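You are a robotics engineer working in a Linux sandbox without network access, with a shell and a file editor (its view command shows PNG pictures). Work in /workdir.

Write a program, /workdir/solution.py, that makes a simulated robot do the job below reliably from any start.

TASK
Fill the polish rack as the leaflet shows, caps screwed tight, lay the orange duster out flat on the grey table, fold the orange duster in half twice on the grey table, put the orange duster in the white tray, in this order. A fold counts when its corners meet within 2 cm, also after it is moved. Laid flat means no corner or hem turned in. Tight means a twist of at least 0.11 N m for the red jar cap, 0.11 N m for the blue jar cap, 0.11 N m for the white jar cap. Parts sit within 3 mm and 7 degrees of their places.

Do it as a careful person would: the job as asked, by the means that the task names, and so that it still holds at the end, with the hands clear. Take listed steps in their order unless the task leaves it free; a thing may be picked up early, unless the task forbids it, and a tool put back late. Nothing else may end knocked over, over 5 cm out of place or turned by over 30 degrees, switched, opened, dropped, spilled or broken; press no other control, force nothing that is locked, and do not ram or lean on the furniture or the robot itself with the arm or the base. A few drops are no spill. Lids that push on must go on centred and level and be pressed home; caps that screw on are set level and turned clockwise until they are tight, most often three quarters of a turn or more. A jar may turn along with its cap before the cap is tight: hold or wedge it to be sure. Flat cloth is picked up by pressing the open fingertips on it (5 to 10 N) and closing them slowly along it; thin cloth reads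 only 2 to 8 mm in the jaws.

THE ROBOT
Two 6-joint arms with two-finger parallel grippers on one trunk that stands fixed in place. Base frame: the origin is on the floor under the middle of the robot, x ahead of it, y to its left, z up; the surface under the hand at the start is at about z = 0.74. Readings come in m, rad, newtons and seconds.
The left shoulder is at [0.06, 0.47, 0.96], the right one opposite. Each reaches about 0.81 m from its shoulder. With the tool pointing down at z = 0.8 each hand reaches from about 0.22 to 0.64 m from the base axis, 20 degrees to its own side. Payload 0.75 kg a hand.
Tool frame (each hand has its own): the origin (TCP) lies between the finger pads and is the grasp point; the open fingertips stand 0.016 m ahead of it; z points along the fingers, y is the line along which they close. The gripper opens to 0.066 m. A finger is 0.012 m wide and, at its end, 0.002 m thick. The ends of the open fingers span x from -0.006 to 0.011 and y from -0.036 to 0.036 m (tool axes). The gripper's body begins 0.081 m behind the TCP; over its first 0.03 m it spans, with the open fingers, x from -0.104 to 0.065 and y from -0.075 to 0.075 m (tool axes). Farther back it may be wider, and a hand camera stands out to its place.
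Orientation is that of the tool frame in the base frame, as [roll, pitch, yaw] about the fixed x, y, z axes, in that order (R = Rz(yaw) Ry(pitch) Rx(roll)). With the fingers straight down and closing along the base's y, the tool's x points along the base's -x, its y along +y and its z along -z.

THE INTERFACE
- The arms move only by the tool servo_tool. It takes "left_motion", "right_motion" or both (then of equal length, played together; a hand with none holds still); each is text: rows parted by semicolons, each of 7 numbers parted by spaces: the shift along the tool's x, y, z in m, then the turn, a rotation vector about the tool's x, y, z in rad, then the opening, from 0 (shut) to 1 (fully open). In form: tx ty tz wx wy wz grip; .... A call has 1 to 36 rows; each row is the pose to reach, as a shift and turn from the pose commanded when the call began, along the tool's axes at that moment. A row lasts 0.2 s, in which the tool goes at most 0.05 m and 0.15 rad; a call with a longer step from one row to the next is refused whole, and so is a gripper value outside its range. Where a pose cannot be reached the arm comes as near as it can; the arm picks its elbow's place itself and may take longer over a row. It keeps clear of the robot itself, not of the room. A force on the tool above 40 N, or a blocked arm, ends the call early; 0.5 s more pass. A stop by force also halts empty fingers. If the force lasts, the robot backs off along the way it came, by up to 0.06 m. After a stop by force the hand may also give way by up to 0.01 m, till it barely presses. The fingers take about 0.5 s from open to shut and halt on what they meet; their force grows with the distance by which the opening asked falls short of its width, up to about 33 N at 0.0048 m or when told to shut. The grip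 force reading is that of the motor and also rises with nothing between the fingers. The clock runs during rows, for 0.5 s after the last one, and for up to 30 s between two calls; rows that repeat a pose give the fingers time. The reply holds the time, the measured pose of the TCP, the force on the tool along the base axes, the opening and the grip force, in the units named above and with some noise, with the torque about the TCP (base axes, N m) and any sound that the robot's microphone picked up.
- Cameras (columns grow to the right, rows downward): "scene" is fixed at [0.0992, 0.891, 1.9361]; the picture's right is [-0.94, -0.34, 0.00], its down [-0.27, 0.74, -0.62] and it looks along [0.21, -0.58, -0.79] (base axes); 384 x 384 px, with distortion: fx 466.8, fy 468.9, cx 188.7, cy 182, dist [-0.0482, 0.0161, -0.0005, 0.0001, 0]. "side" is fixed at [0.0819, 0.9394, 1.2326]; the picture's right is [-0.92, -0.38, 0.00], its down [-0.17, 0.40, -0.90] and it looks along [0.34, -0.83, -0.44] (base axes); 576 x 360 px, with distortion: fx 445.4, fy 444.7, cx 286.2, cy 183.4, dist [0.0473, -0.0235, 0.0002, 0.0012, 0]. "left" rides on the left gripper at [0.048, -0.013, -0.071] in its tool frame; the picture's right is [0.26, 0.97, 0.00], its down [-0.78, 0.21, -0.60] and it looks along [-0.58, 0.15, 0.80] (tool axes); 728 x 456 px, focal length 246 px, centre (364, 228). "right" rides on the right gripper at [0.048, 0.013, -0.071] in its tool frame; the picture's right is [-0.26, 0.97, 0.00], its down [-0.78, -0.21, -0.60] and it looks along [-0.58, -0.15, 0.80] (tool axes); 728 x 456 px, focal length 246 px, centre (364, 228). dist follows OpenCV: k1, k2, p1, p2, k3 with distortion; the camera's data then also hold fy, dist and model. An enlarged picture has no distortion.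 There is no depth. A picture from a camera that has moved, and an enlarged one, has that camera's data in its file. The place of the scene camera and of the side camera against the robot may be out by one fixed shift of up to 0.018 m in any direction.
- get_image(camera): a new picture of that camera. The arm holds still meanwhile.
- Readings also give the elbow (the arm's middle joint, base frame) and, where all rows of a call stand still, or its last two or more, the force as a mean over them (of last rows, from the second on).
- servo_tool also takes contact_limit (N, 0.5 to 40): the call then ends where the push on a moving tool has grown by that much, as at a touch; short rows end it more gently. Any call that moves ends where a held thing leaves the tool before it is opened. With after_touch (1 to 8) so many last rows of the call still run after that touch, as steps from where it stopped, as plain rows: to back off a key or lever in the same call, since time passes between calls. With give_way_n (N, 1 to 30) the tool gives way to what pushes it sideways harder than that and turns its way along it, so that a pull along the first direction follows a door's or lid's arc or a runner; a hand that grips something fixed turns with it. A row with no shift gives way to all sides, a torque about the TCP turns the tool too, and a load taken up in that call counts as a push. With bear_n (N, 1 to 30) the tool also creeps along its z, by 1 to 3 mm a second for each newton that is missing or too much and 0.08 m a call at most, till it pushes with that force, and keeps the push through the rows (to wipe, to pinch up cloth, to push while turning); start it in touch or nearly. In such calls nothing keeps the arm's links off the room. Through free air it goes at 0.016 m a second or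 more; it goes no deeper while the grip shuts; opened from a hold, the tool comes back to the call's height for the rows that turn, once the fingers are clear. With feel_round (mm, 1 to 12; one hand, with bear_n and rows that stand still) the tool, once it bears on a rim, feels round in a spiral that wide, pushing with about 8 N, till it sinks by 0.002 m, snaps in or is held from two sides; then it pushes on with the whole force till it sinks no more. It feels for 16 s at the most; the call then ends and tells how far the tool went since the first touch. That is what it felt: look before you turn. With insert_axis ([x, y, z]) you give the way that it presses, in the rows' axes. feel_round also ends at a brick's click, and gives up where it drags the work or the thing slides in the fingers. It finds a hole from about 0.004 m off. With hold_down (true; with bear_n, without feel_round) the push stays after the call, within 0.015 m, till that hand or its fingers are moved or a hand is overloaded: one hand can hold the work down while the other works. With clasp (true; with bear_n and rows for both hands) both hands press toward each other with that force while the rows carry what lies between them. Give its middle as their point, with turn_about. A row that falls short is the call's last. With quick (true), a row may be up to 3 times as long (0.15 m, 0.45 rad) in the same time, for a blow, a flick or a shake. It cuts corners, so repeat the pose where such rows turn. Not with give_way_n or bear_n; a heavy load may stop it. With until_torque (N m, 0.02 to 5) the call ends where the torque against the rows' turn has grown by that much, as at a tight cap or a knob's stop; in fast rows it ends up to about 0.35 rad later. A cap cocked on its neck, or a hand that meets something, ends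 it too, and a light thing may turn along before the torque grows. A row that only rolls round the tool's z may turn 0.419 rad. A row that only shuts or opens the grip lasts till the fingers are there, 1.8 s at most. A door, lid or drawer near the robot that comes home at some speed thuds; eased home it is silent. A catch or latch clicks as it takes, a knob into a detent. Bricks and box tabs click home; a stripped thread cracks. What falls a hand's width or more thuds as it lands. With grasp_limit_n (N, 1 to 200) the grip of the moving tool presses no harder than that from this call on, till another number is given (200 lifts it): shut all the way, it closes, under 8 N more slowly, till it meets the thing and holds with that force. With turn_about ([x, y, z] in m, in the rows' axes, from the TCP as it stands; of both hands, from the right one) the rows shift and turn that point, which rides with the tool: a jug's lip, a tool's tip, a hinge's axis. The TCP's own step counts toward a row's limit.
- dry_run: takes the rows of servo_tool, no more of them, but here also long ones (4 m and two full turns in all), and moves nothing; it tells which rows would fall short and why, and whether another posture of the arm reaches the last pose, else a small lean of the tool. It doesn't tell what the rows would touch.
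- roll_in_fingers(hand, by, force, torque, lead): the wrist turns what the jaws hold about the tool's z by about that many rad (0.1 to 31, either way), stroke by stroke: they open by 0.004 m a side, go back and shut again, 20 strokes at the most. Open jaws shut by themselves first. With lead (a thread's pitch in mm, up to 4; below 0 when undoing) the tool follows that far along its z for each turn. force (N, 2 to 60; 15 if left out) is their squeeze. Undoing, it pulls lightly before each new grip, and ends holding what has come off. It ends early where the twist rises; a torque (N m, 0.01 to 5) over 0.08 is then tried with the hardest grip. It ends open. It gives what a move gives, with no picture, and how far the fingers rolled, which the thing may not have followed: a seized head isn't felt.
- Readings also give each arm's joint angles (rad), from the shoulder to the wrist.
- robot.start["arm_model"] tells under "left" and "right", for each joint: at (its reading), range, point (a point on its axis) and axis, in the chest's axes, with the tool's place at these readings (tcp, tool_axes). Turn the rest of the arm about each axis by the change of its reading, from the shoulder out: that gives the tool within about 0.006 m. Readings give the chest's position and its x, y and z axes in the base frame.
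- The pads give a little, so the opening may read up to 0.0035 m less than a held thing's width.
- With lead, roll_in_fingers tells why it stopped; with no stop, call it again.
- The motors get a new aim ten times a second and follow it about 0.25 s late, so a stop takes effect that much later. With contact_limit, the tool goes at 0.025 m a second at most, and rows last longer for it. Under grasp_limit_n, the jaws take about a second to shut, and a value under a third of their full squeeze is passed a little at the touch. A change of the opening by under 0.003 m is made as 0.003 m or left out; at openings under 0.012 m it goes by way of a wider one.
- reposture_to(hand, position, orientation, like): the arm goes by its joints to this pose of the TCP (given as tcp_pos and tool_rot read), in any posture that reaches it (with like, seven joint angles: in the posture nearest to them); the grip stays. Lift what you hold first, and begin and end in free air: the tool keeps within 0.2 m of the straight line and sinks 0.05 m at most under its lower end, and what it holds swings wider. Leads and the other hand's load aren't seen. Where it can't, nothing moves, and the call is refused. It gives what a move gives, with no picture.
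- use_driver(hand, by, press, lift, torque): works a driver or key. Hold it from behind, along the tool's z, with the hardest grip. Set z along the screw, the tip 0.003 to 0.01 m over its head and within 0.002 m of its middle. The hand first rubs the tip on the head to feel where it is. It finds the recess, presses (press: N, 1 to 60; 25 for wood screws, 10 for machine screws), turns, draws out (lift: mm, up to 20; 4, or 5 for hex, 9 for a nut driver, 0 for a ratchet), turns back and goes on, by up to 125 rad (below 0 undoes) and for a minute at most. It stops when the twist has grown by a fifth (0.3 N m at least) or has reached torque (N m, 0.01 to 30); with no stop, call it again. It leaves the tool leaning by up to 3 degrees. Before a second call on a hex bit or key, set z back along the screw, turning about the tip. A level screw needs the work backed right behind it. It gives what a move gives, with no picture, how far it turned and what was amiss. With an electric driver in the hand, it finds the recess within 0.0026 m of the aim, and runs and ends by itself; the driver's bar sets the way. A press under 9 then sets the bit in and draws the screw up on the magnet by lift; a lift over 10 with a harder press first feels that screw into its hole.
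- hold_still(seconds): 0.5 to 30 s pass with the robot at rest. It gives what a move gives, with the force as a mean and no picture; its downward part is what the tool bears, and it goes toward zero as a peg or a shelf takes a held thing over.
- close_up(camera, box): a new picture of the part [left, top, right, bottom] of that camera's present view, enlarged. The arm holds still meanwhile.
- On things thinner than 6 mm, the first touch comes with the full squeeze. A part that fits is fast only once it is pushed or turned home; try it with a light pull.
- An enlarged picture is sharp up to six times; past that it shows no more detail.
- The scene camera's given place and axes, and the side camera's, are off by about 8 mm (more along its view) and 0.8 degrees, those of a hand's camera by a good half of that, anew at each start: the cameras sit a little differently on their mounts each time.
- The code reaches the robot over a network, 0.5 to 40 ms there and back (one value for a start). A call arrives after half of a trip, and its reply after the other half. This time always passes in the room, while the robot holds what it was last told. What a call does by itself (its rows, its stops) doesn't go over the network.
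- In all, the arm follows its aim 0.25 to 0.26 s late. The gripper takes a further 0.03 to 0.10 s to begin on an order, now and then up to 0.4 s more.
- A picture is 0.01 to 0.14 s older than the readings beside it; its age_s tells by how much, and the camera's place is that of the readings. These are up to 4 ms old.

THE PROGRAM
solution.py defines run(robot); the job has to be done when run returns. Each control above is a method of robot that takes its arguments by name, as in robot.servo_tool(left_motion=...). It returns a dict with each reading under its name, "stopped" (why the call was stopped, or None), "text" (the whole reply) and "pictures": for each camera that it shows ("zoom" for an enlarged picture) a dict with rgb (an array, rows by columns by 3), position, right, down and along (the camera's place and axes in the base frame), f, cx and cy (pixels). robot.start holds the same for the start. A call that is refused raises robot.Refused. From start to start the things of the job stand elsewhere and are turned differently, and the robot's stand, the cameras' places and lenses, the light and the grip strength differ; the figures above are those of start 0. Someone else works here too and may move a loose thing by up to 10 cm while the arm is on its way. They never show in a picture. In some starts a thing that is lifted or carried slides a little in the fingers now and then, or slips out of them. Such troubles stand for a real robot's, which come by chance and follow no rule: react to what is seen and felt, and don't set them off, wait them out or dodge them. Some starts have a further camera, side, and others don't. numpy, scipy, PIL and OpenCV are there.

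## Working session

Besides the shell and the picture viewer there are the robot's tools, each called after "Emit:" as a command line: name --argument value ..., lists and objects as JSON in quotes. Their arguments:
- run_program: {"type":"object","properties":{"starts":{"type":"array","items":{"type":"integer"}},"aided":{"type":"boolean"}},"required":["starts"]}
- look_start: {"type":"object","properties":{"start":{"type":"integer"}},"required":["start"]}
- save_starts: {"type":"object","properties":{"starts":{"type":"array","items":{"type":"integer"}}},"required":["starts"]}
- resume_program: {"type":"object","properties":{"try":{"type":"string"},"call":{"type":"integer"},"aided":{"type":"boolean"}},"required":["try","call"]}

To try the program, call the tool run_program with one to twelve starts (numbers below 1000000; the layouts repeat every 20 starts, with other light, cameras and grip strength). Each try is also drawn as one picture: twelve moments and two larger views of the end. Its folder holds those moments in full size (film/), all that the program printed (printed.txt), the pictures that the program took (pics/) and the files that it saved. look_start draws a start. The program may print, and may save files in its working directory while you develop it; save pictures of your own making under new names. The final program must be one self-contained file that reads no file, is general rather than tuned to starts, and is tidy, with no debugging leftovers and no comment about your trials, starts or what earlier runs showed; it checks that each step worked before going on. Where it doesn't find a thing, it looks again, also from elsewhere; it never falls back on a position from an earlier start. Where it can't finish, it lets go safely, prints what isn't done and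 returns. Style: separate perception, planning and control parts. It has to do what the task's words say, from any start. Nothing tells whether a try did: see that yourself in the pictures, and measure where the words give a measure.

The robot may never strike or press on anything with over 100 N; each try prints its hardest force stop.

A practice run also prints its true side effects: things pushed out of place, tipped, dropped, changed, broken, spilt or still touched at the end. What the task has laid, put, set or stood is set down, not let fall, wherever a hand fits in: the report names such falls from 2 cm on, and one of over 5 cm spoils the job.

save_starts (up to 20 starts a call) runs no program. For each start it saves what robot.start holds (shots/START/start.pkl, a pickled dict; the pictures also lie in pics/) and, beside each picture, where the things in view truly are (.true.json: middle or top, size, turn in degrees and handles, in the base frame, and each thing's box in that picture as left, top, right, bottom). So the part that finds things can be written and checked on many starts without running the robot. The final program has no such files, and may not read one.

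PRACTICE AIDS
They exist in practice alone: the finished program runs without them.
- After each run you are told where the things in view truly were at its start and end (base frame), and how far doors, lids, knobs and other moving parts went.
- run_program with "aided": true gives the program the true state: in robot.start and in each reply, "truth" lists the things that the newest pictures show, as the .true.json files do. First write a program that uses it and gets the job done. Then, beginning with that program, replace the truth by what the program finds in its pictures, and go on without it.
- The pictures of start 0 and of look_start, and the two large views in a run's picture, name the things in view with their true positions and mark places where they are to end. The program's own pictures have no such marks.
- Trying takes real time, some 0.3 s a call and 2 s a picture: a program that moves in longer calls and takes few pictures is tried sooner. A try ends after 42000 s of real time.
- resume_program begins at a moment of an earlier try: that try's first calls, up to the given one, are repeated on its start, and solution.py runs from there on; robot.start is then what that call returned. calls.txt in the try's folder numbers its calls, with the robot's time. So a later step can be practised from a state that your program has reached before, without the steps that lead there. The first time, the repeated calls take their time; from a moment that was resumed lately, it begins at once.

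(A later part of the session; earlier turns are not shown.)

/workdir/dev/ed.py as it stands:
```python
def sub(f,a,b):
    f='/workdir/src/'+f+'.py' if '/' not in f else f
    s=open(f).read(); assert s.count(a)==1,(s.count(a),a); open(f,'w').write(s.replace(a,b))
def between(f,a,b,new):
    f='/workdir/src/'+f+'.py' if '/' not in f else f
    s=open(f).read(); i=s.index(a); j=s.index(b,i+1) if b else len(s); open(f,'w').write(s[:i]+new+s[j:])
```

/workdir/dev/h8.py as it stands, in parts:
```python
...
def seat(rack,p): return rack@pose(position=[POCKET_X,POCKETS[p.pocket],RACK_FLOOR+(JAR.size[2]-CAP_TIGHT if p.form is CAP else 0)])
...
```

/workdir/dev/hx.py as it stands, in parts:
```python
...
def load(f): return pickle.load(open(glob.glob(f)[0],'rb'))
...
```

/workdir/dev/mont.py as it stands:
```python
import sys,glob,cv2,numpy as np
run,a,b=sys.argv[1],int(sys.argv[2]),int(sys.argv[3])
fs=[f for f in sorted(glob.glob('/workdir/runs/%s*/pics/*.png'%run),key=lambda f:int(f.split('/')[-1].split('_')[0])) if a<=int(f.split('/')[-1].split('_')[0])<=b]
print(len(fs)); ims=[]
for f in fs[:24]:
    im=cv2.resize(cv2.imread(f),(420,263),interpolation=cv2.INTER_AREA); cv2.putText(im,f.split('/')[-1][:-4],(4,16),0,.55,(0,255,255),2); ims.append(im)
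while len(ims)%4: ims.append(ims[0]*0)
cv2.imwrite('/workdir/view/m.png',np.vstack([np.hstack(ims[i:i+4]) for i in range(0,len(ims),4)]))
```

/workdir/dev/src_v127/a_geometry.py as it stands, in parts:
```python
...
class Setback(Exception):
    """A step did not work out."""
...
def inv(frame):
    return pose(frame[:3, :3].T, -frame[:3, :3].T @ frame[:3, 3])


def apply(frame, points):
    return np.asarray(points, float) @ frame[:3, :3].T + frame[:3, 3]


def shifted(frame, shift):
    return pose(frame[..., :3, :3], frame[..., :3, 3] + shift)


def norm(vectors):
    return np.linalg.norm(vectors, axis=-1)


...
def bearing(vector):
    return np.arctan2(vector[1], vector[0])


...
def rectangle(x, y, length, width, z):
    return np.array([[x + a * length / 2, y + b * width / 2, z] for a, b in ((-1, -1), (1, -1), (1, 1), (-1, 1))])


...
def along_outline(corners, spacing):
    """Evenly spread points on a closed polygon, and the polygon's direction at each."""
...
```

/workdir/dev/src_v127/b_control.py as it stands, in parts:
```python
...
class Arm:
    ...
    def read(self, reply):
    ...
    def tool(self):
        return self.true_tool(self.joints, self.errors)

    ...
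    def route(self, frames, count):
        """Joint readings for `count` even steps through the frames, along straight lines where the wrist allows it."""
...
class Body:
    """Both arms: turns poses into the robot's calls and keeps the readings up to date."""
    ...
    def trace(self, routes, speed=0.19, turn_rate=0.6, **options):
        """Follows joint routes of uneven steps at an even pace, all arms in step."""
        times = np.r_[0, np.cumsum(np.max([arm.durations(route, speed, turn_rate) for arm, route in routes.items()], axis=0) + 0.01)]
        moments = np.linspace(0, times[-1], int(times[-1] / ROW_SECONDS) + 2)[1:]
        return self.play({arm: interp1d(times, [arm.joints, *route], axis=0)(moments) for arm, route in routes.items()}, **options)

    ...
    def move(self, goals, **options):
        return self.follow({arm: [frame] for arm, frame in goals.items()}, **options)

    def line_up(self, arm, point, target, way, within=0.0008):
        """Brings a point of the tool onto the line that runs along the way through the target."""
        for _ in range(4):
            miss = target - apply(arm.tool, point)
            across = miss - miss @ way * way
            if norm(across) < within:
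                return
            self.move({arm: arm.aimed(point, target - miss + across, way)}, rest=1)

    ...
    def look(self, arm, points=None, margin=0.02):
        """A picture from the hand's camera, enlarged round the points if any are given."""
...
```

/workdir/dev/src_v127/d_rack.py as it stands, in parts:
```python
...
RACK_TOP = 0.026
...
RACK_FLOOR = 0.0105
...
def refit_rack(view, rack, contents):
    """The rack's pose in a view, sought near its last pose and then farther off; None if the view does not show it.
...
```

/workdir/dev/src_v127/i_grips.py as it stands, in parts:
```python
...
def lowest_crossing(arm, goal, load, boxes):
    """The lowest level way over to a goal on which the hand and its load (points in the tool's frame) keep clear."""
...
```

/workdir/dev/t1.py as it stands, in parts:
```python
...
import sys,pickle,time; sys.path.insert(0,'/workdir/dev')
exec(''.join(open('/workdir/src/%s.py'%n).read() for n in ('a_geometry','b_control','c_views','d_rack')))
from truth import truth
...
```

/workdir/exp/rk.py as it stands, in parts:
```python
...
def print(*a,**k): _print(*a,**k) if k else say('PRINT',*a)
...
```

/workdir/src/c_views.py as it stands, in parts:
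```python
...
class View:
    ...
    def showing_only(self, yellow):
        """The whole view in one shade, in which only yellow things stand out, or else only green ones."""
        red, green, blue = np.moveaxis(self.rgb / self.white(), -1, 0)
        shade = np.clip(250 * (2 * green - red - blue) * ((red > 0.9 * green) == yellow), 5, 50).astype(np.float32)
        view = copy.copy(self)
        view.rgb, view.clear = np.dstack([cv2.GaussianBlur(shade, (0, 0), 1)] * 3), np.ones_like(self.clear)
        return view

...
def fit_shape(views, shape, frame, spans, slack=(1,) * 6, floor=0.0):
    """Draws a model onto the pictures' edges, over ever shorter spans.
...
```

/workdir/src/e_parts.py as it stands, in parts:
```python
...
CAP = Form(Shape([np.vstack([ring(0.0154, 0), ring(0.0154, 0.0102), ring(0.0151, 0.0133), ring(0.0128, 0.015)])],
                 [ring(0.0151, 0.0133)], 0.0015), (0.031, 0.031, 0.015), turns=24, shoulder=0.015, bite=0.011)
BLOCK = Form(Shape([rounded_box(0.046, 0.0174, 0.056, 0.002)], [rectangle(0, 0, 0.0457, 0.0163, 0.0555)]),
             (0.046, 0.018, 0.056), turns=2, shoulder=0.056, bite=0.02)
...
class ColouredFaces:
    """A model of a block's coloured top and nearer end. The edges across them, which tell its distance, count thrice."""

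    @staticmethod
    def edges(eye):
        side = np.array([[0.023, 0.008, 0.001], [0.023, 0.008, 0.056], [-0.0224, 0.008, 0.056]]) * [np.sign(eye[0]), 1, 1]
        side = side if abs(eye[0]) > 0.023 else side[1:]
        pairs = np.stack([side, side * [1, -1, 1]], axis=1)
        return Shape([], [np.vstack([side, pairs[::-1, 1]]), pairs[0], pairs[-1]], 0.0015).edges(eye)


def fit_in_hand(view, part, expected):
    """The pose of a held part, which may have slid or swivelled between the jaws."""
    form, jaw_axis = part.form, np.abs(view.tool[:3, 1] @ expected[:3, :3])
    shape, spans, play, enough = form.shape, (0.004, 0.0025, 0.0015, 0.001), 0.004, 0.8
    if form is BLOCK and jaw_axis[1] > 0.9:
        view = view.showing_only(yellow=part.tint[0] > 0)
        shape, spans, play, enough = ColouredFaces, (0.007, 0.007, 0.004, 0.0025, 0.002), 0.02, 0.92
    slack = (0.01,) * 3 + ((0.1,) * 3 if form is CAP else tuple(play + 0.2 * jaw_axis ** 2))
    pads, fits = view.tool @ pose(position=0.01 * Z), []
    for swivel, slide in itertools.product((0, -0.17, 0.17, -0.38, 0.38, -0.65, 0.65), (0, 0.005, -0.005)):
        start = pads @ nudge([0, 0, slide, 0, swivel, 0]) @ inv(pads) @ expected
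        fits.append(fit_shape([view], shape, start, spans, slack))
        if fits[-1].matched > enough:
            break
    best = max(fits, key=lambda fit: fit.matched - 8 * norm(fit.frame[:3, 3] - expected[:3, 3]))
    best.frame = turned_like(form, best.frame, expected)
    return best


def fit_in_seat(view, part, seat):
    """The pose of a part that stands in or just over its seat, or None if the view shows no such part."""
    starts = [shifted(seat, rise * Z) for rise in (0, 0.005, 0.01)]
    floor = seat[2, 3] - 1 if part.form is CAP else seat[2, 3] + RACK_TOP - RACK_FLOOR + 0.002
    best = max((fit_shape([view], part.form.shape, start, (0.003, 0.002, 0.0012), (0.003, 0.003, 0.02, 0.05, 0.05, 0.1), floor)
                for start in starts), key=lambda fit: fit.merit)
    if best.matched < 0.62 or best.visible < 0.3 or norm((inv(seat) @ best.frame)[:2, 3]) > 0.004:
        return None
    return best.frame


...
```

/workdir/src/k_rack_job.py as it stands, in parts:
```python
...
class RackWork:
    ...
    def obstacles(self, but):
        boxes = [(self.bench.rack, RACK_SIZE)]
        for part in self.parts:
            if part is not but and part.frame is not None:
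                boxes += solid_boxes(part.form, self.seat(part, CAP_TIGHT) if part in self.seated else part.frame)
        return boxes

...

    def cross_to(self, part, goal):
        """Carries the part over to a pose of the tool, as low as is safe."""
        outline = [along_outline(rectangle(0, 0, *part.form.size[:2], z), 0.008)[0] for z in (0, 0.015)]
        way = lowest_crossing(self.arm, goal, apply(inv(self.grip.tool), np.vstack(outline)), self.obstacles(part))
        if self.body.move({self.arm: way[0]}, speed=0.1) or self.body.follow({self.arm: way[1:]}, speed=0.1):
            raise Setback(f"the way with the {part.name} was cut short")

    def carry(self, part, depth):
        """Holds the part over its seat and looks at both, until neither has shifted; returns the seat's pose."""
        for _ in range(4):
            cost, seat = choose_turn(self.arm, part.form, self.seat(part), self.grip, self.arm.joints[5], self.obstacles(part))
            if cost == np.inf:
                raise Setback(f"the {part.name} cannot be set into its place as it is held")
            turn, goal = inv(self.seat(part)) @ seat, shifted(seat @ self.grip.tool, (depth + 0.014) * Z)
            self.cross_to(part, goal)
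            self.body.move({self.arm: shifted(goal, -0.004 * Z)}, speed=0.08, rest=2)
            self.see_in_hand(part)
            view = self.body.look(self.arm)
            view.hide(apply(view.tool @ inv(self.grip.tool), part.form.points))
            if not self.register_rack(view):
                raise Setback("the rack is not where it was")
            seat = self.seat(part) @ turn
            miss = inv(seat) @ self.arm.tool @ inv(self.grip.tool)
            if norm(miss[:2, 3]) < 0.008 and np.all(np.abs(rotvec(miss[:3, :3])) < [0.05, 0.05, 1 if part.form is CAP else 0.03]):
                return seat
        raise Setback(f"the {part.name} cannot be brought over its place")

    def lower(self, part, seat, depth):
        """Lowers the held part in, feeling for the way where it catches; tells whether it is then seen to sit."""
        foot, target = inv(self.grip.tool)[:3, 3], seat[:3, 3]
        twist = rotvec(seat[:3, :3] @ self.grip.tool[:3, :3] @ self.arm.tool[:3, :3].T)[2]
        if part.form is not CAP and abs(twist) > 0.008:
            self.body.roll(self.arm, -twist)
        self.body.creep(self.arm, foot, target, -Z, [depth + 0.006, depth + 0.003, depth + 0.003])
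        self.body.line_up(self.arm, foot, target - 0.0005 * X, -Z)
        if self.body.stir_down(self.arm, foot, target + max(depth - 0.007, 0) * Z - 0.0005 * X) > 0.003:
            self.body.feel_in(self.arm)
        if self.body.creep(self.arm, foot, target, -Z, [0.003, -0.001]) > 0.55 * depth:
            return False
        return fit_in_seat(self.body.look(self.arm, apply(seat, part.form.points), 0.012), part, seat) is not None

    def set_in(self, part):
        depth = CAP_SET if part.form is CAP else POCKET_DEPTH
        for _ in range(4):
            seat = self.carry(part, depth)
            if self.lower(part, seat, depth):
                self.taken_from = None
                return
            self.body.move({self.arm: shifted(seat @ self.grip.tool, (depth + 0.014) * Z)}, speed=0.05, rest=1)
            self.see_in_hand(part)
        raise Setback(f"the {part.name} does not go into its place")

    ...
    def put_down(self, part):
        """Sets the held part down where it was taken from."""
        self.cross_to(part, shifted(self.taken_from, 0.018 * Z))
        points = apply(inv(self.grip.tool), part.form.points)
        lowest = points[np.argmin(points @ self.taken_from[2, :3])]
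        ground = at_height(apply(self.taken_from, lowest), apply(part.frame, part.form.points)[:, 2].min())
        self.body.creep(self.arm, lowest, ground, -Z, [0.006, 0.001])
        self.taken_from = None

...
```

View /workdir/view/m.png

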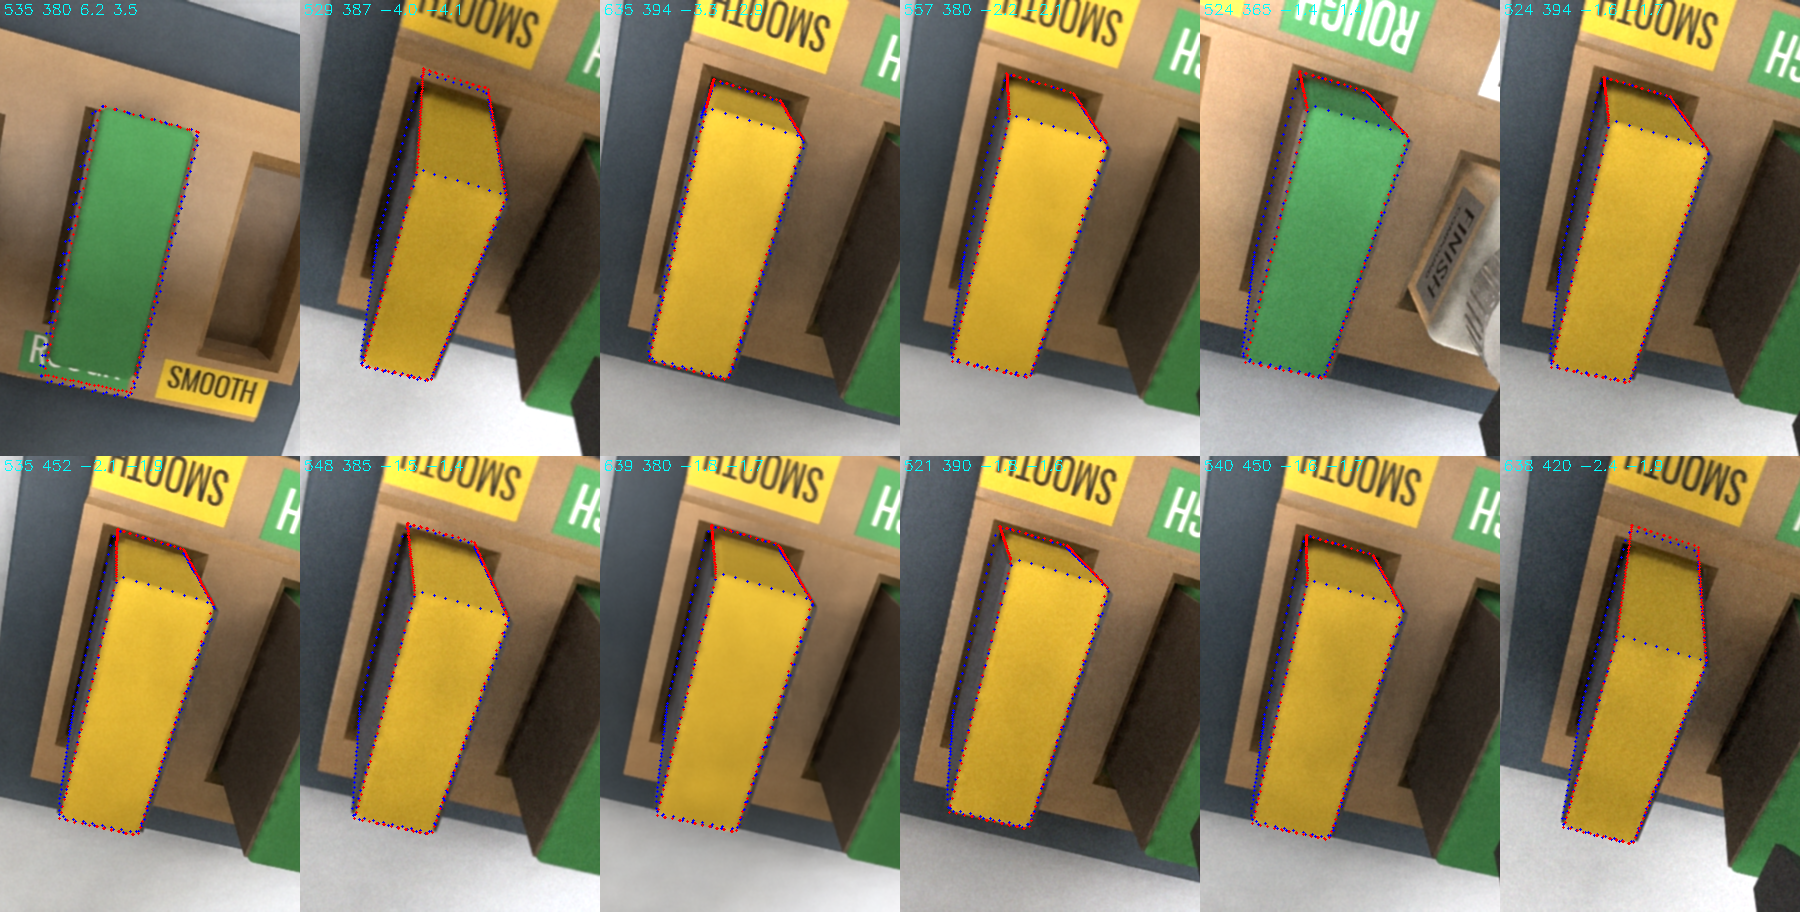

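```bash
cd /workdir && python3 - <<'E'
exec(open('dev/ed.py').read())
sub('e_parts','''which tell its distance, count thrice."""
''','''which tell its distance, count thrice."""
    spans = (0.007, 0.007, 0.004, 0.0025, 0.002)
''')
sub('e_parts','''        view = view.showing_only(yellow=part.tint[0] > 0)
        shape, spans, play, enough = ColouredFaces, (0.007, 0.007, 0.004, 0.0025, 0.002), 0.02, 0.92
''','''        view, shape, spans = view.showing_only(yellow=part.tint[0] > 0), ColouredFaces, ColouredFaces.spans
        play, enough = 0.02, 0.9
''')
between('e_parts','def fit_in_seat(','    if best.matched < 0.62','''def fit_in_seat(view, part, seat):
    """The pose of a part that stands in or just over its seat, or None if the view shows no such part."""
    shape, spans = part.form.shape, (0.003, 0.002, 0.0012)
    if part.form is BLOCK:
        view, shape, spans = view.showing_only(yellow=part.tint[0] > 0), ColouredFaces, ColouredFaces.spans
    starts = [shifted(seat, rise * Z) for rise in (0, 0.005, 0.01)]
    floor = seat[2, 3] - 1 if part.form is CAP else seat[2, 3] + RACK_TOP - RACK_FLOOR + 0.002
    best = max((fit_shape([view], shape, start, spans, (0.003, 0.003, 0.02, 0.05, 0.05, 0.1), floor) for start in starts),
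               key=lambda fit: fit.merit)
''')
sub('b_control','''    def line_up(self''','''    def lift_to(self, arm, frame, **options):
        """Moves up to a pose, and on again where the arm stays under it, as it does after pressing on something."""
        for _ in range(4):
            stopped = self.move({arm: frame}, **options)
            if stopped or arm.tool[2, 3] > frame[2, 3] - 0.005:
                return stopped
        return "the arm does not rise"

    def line_up(self''')
sub('k_rack_job','if self.body.move({self.arm: way[0]}, speed=0.1) or','if self.body.lift_to(self.arm, way[0], speed=0.1) or')
sub('k_rack_job','self.body.move({self.arm: shifted(seat @ self.grip.tool, (depth + 0.014) * Z)}, speed=0.05, rest=1)','self.body.lift_to(self.arm, shifted(seat @ self.grip.tool, (depth + 0.014) * Z), speed=0.05, rest=1)')
sub('k_rack_job','''        return fit_in_seat(self.body.look(self.arm, apply(seat, part.form.points), 0.012), part, seat) is not None
''','''        frame = fit_in_seat(self.body.look(self.arm, apply(seat, part.form.points), 0.012), part, seat)
        return frame is not None and frame[2, 3] < seat[2, 3] + 0.009
''')
E
sync; cat > dev/h10.py <<'E'
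from h3 import *
d='/workdir/runs/127_start660'; L,rack=hx.load(d+'/left.pkl')
for f in sorted(glob.glob(d+'/pics/*_left.png'),key=lambda f:int(os.path.basename(f).split('_')[0])):
    n=int(os.path.basename(f).split('_')[0])
    if 60<n<520:
        L.opening=.04; r=refit_rack(view(f,L),rack,[])
        if r is not None: rack=r; print(n,(r[:2,3]*1000).round(),np.degrees(bearing(r[:3,0])).round(1),end='; ')
        else: print(n,None,end='; ')
E
cd dev; python3 h10.py; echo; cat t87.py | head -40; head -c 1500 ../runs/126_start632/rec.txt
```

```text
120 [535. 355.] -0.3; 132 [535. 353.] -0.3; 151 [535. 353.] -0.3; 163 [535. 353.] -0.3; 188 None; 190 [574. 349.] 17.2; 194 [575. 350.] 17.3; 217 [575. 350.] 17.3; 231 [575. 350.] 17.3; 251 [575. 350.] 17.3; 291 [575. 350.] 17.2; 310 [575. 350.] 17.3; 347 [575. 349.] 16.8; 368 [575. 350.] 16.8; 407 [574. 350.] 16.5; 426 [574. 350.] 16.5; 439 [573. 349.] 16.3; 443 [574. 349.] 16.4; 446 [574. 349.] 16.5; 469 [574. 349.] 16.5; 474 [574. 350.] 16.5; 479 [574. 350.] 16.5; 494 [574. 349.] 16.5; 512 None; 
import sys; sys.path.insert(0,'/workdir/dev'); from t52 import *
import collections
np.set_printoptions(precision=1,suppress=True,linewidth=200)
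def dof(F):
    F=np.array(F); e=unit((F[0]+F[1]-F[2]-F[3])*[1,1,0]); a=np.cross(e,[0,0,1]); L=F[1]-F[0]; R=F[2]-F[3]; th=(R@a-L@a)/2
    return 1000*np.array([(L@a+R@a)/2,th,(L@e+R@e)/2-th])
if __name__=='__main__':
  R=list(rows(sys.argv[1])); E=collections.defaultdict(list); P=collections.defaultdict(list)
  for r in R:
    l={k:C for k,C,_ in r.get('lays',[])}
    if 'base' in l:
        for k in l:
            if k not in('base','hang'): E[k].append(dof(l[k])-dof(l['base']))
        if 'f1' in r: E['release'].append(dof(r['f1']['C'])-dof(l['base']))
    H=np.array(l['hang']) if 'hang' in l else None
    v=np.r_[dof(r['f1']['C']) if 'f1' in r else [np.nan]*3, 500*(H[1]-H[0]+H[2]-H[3])[1:] if H is not None else [np.nan]*2]
    for key in(('w',r['par'][0]),('d',r['par'][1]),('roll',r['par'][2]),('wd',*r['par'][:2])): P[key].append(v)
  mad=lambda V:1.48*np.nanmedian(abs(V-np.nanmedian(V,0)),0)
  for k in sorted(E): V=np.array(E[k]); print(k,len(V),np.median(V,0),mad(V))
  print('tx th ty hang-y hang-z')
  for k in sorted(P): V=np.array(P[k]); print(k,len(V),'lost',np.isnan(V[:,0]).sum(),np.nanmedian(V,0),mad(V))
{"flat": {"n": 714, "C": [[0.32, 0.041, 0.755], [0.589, 0.053, 0.743], [0.592, -0.225, 0.743], [0.32, -0.225, 0.75]], "centre": [0.455, -0.088, 0.743]}, "par": [52.0, 0.25, 0.25, 0.0], "pinch_spread": [5.6, 5.9], "pose_spread": ["y-55 l36>-55", "y37 l2>36"], "pinch_f1": [4.4, 5.6], "pose_f1": ["y-92 l13>-97", "y-91 l13>73"], "end_f1": [["y-75 l45>-23", [350, 22, 23], 4.4], ["y-76 l24>18", [347, -179, 16], 4.1]], "f1": {"n": 728, "C": [[0.46, 0.051, 0.742], [0.476, 0.082, 0.745], [0.49, -0.193, 0.747], [0.483, -0.203, 0.743]], "centre": [0.421, -0.062, 0.746]}, "pinch_f2": [7.4], "pose_f2": ["y1 l8>86"], "held": {"n": 737, "C": [[0.473, -0.131, 0.742], [0.49, -0.101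, 0.745], [0.493, -0.325, 0.856], [0.474, -0.34, 0.824]], "centre": [0.432, -0.233, 0.772]}, "target": [[0.47355982858041384, -0.11473689165244885, 0.747], [-0.011679022307126283, 0.9999317978932112, 0.0]], "end_f2": [["y0 l30>-90", [418, -164, 23], 5.6]], "f2": {"n": 745, "C": [[0.475, -0.133, 0.742], [0.491, -0.103, 0.743], [0.491, -0.098, 0.765], [0.489, -0.111, 0.772]], "centre": [0.432, -0.171, 0.752]}, "shove": {"n": 745, "C": [[0.475, -0.133, 0.742], [0.491, -0.103, 0.743], [0.491, -0.098, 0.765], [0.489, -0.111, 0.772]], "centre": [0.432, -0.171, 0.752]}, "why": "skip"}
{"flat": {"n": 818, "C": [[0.327, 0.049, 0.745], [0.605, 0.042, 0.743], [0.595, -0.235, 0.748], [0.324, -0.221, 0.751]], "centre": [0.464, -0.092, 0.743]}, "par": [46.0, 0.0, 0.0, 0.0], "pinch_spread": [6.7, 3.3], "pose_spread": ["y-57 l13>-5
```

```bash
cd /workdir && python3 dev/mont.py 127_start660 160 200; head -5 runs/127_start660/printed.txt;  awk 'NR>=130 && NR<=160' runs/127_start660/calls.txt | tr '\n' ';'; python3 - <<'E'
import json,glob,numpy as np,itertools
R=[]
for f in glob.glob('/workdir/runs/12[46]*/rec.txt')+glob.glob('/workdir/runs/122*/rec.txt'):
    for l in open(f):
        try: r=json.loads(l)
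        except Exception: continue
        k=[k for k in r if k in('tow','tray')]
        if k:
            C=np.array(r[k[0]]['C'])*1000; P=list(itertools.combinations(range(4),2))
            R.append([[np.linalg.norm((C[a]-C[b])[:n]) for a,b in P] for n in (2,3)]+[[*(C[:,2]-C[0,2]),0,0]])
R=np.array(R); print(len(R),P)
ok=R[:,0].max(1)<=19.5; print(ok.sum()); print(np.median(R[ok],0).round(1)); print(np.sort(R[ok][:,1].max(1)).round())
E
```

```text
11
Trying again, as the finish jar is not between the fingers.
Trying again, as the rough block sits askew in the fingers.
Trying again, as the left hand has no good hold of the duster.
Trying again, as the left hand has no good hold of the duster.
Laying the duster out again, as its corners do not meet.
130 219.2 s servo_tool;131 220.1 s servo_tool;132 220.1 s close_up;133 221.7 s servo_tool;134 222.6 s servo_tool;135 223.5 s servo_tool;136 224.6 s servo_tool;137 224.6 s get_image;138 224.7 s close_up;139 228.5 s servo_tool;140 228.5 s close_up;141 229.5 s servo_tool;142 230.4 s servo_tool;143 231.3 s servo_tool;144 232.4 s servo_tool;145 233.5 s servo_tool;146 234.4 s servo_tool;147 235.5 s servo_tool;148 236.6 s servo_tool;149 236.6 s close_up;150 238.3 s servo_tool;151 241.6 s servo_tool;152 242.7 s servo_tool;153 243.6 s servo_tool;154 246.9 s servo_tool;155 249.0 s servo_tool;156 250.1 s servo_tool;157 251.0 s servo_tool;158 251.7 s servo_tool;159 253.7 s servo_tool;160 253.7 s get_image;141 [(0, 1), (0, 2), (0, 3), (1, 2), (1, 3), (2, 3)]
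78
[[ 9.1 12.8  8.2  5.2 14.8 17.2]
 [10.7 19.5 22.7 10.1 21.3 18.7]
 [ 0.   5.  14.  20.   0.   0. ]]
[17. 18. 19. 19. 19. 20. 20. 20. 20. 21. 21. 21. 21. 21. 21. 21. 21. 21.
 22. 22. 22. 22. 22. 22. 22. 22. 22. 22. 22. 22. 22. 22. 23. 23. 23. 23.
 23. 23. 23. 23. 23. 23. 23. 23. 23. 24. 24. 24. 24. 24. 24. 24. 24. 24.
 24. 25. 25. 25. 25. 25. 25. 25. 25. 25. 26. 26. 26. 26. 27. 27. 27. 27.
 28. 28. 29. 29. 29. 30.]
```

View /workdir/view/m.png

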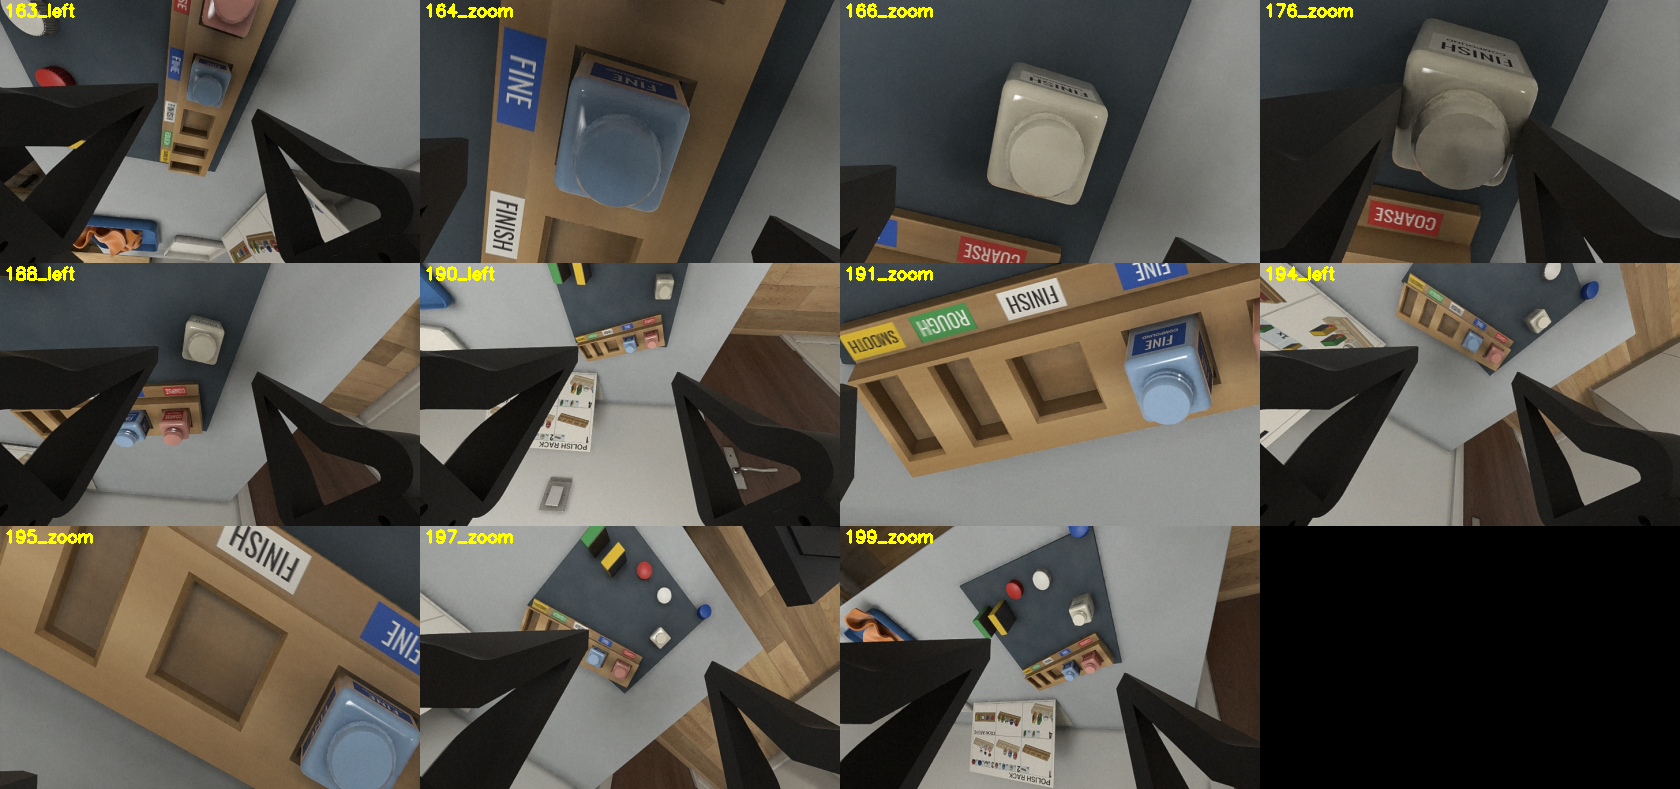

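```bash
cd /workdir && python3 - <<'E'
exec(open('dev/ed.py').read())
between('k_rack_job','    def cross_to(','    def carry(','''    def cross_to(self, part, goal, sag=0.0):
        """Carries the part over to a pose of the tool, as low as is safe if it may hang lower by `sag`.

        The way is taken in short stretches, and given up where the jaws show that the part has slid.
        """
        outline = [along_outline(rectangle(0, 0, *part.form.size[:2], z), 0.008)[0] for z in (-sag, 0, 0.015)]
        way = lowest_crossing(self.arm, goal, apply(inv(self.grip.tool), np.vstack(outline)), self.obstacles(part))
        stretches = np.array_split(self.arm.route(way[1:], 24), 1 + int(norm((way[-1] - way[0])[:3, 3]) / 0.04))
        opening = self.arm.opening
        stopped = self.body.lift_to(self.arm, way[0], speed=0.1)
        for stretch in stretches:
            stopped = stopped or abs(self.arm.opening - opening) > 0.004 or self.body.trace({self.arm: stretch}, speed=0.1)
        if stopped:
            raise Setback(f"the way with the {part.name} was cut short")

''')
sub('k_rack_job','self.cross_to(part, shifted(self.taken_from, 0.018 * Z))','''self.cross_to(part, shifted(self.taken_from, 0.024 * Z), sag=0.015)
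        self.body.move({self.arm: shifted(self.taken_from, 0.02 * Z)}, speed=0.08)''')
E
sync; grep -l "pat" exp/*.py; ls -d runs/11[5-9]*; tail -n +1 runs/119*/out.txt | cut -c1-220 | head -70
```

```text
exp/c6.py
exp/d2.py
exp/e1.py
exp/z3.py
runs/115_start432
runs/116_start600
runs/116_start603
runs/116_start604
runs/116_start606
runs/116_start608
runs/116_start609
runs/116_start611
runs/116_start613
runs/116_start614
runs/116_start617
runs/116_start618
runs/116_start619
runs/117_start608
runs/118_start608
runs/119_start608
[546 1045s/18] survey ('shove', 'a0.26', 'out', [19, 24, 12], 'side', [21, 20, 12], 'z', [5, 32, 29], 'MAX', 31)
[546 1045s/18] ('out', [19, 24, 12], 'side', [21, 20, 12], 'z', [5, 32, 29], 'MAX', 31) ('3D', 45)
[555 1061s/28] GAP shove 20.6 true 31.1
[555 1061s/28] left y-52 l29>-52
[560 1070s/45] pat (6, 16) ('out', [20, 24, 12], 'side', [22, 19, 9], 'z', [6, 31, 26], 'MAX', 30) ('3D', 43)
[560 1070s/45] left y-52 l23>-52
[565 1076s/56] pat (2, 16) ('out', [20, 24, 11], 'side', [22, 20, 10], 'z', [7, 30, 26], 'MAX', 31) ('3D', 43)
[565 1076s/56] left y-52 l23>-52
[570 1083s/68] pat (6, 13) ('out', [20, 25, 12], 'side', [21, 20, 12], 'z', [7, 28, 26], 'MAX', 32) ('3D', 42)
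[578 1095s/77] GAP shove 15.3 true 31.8
```

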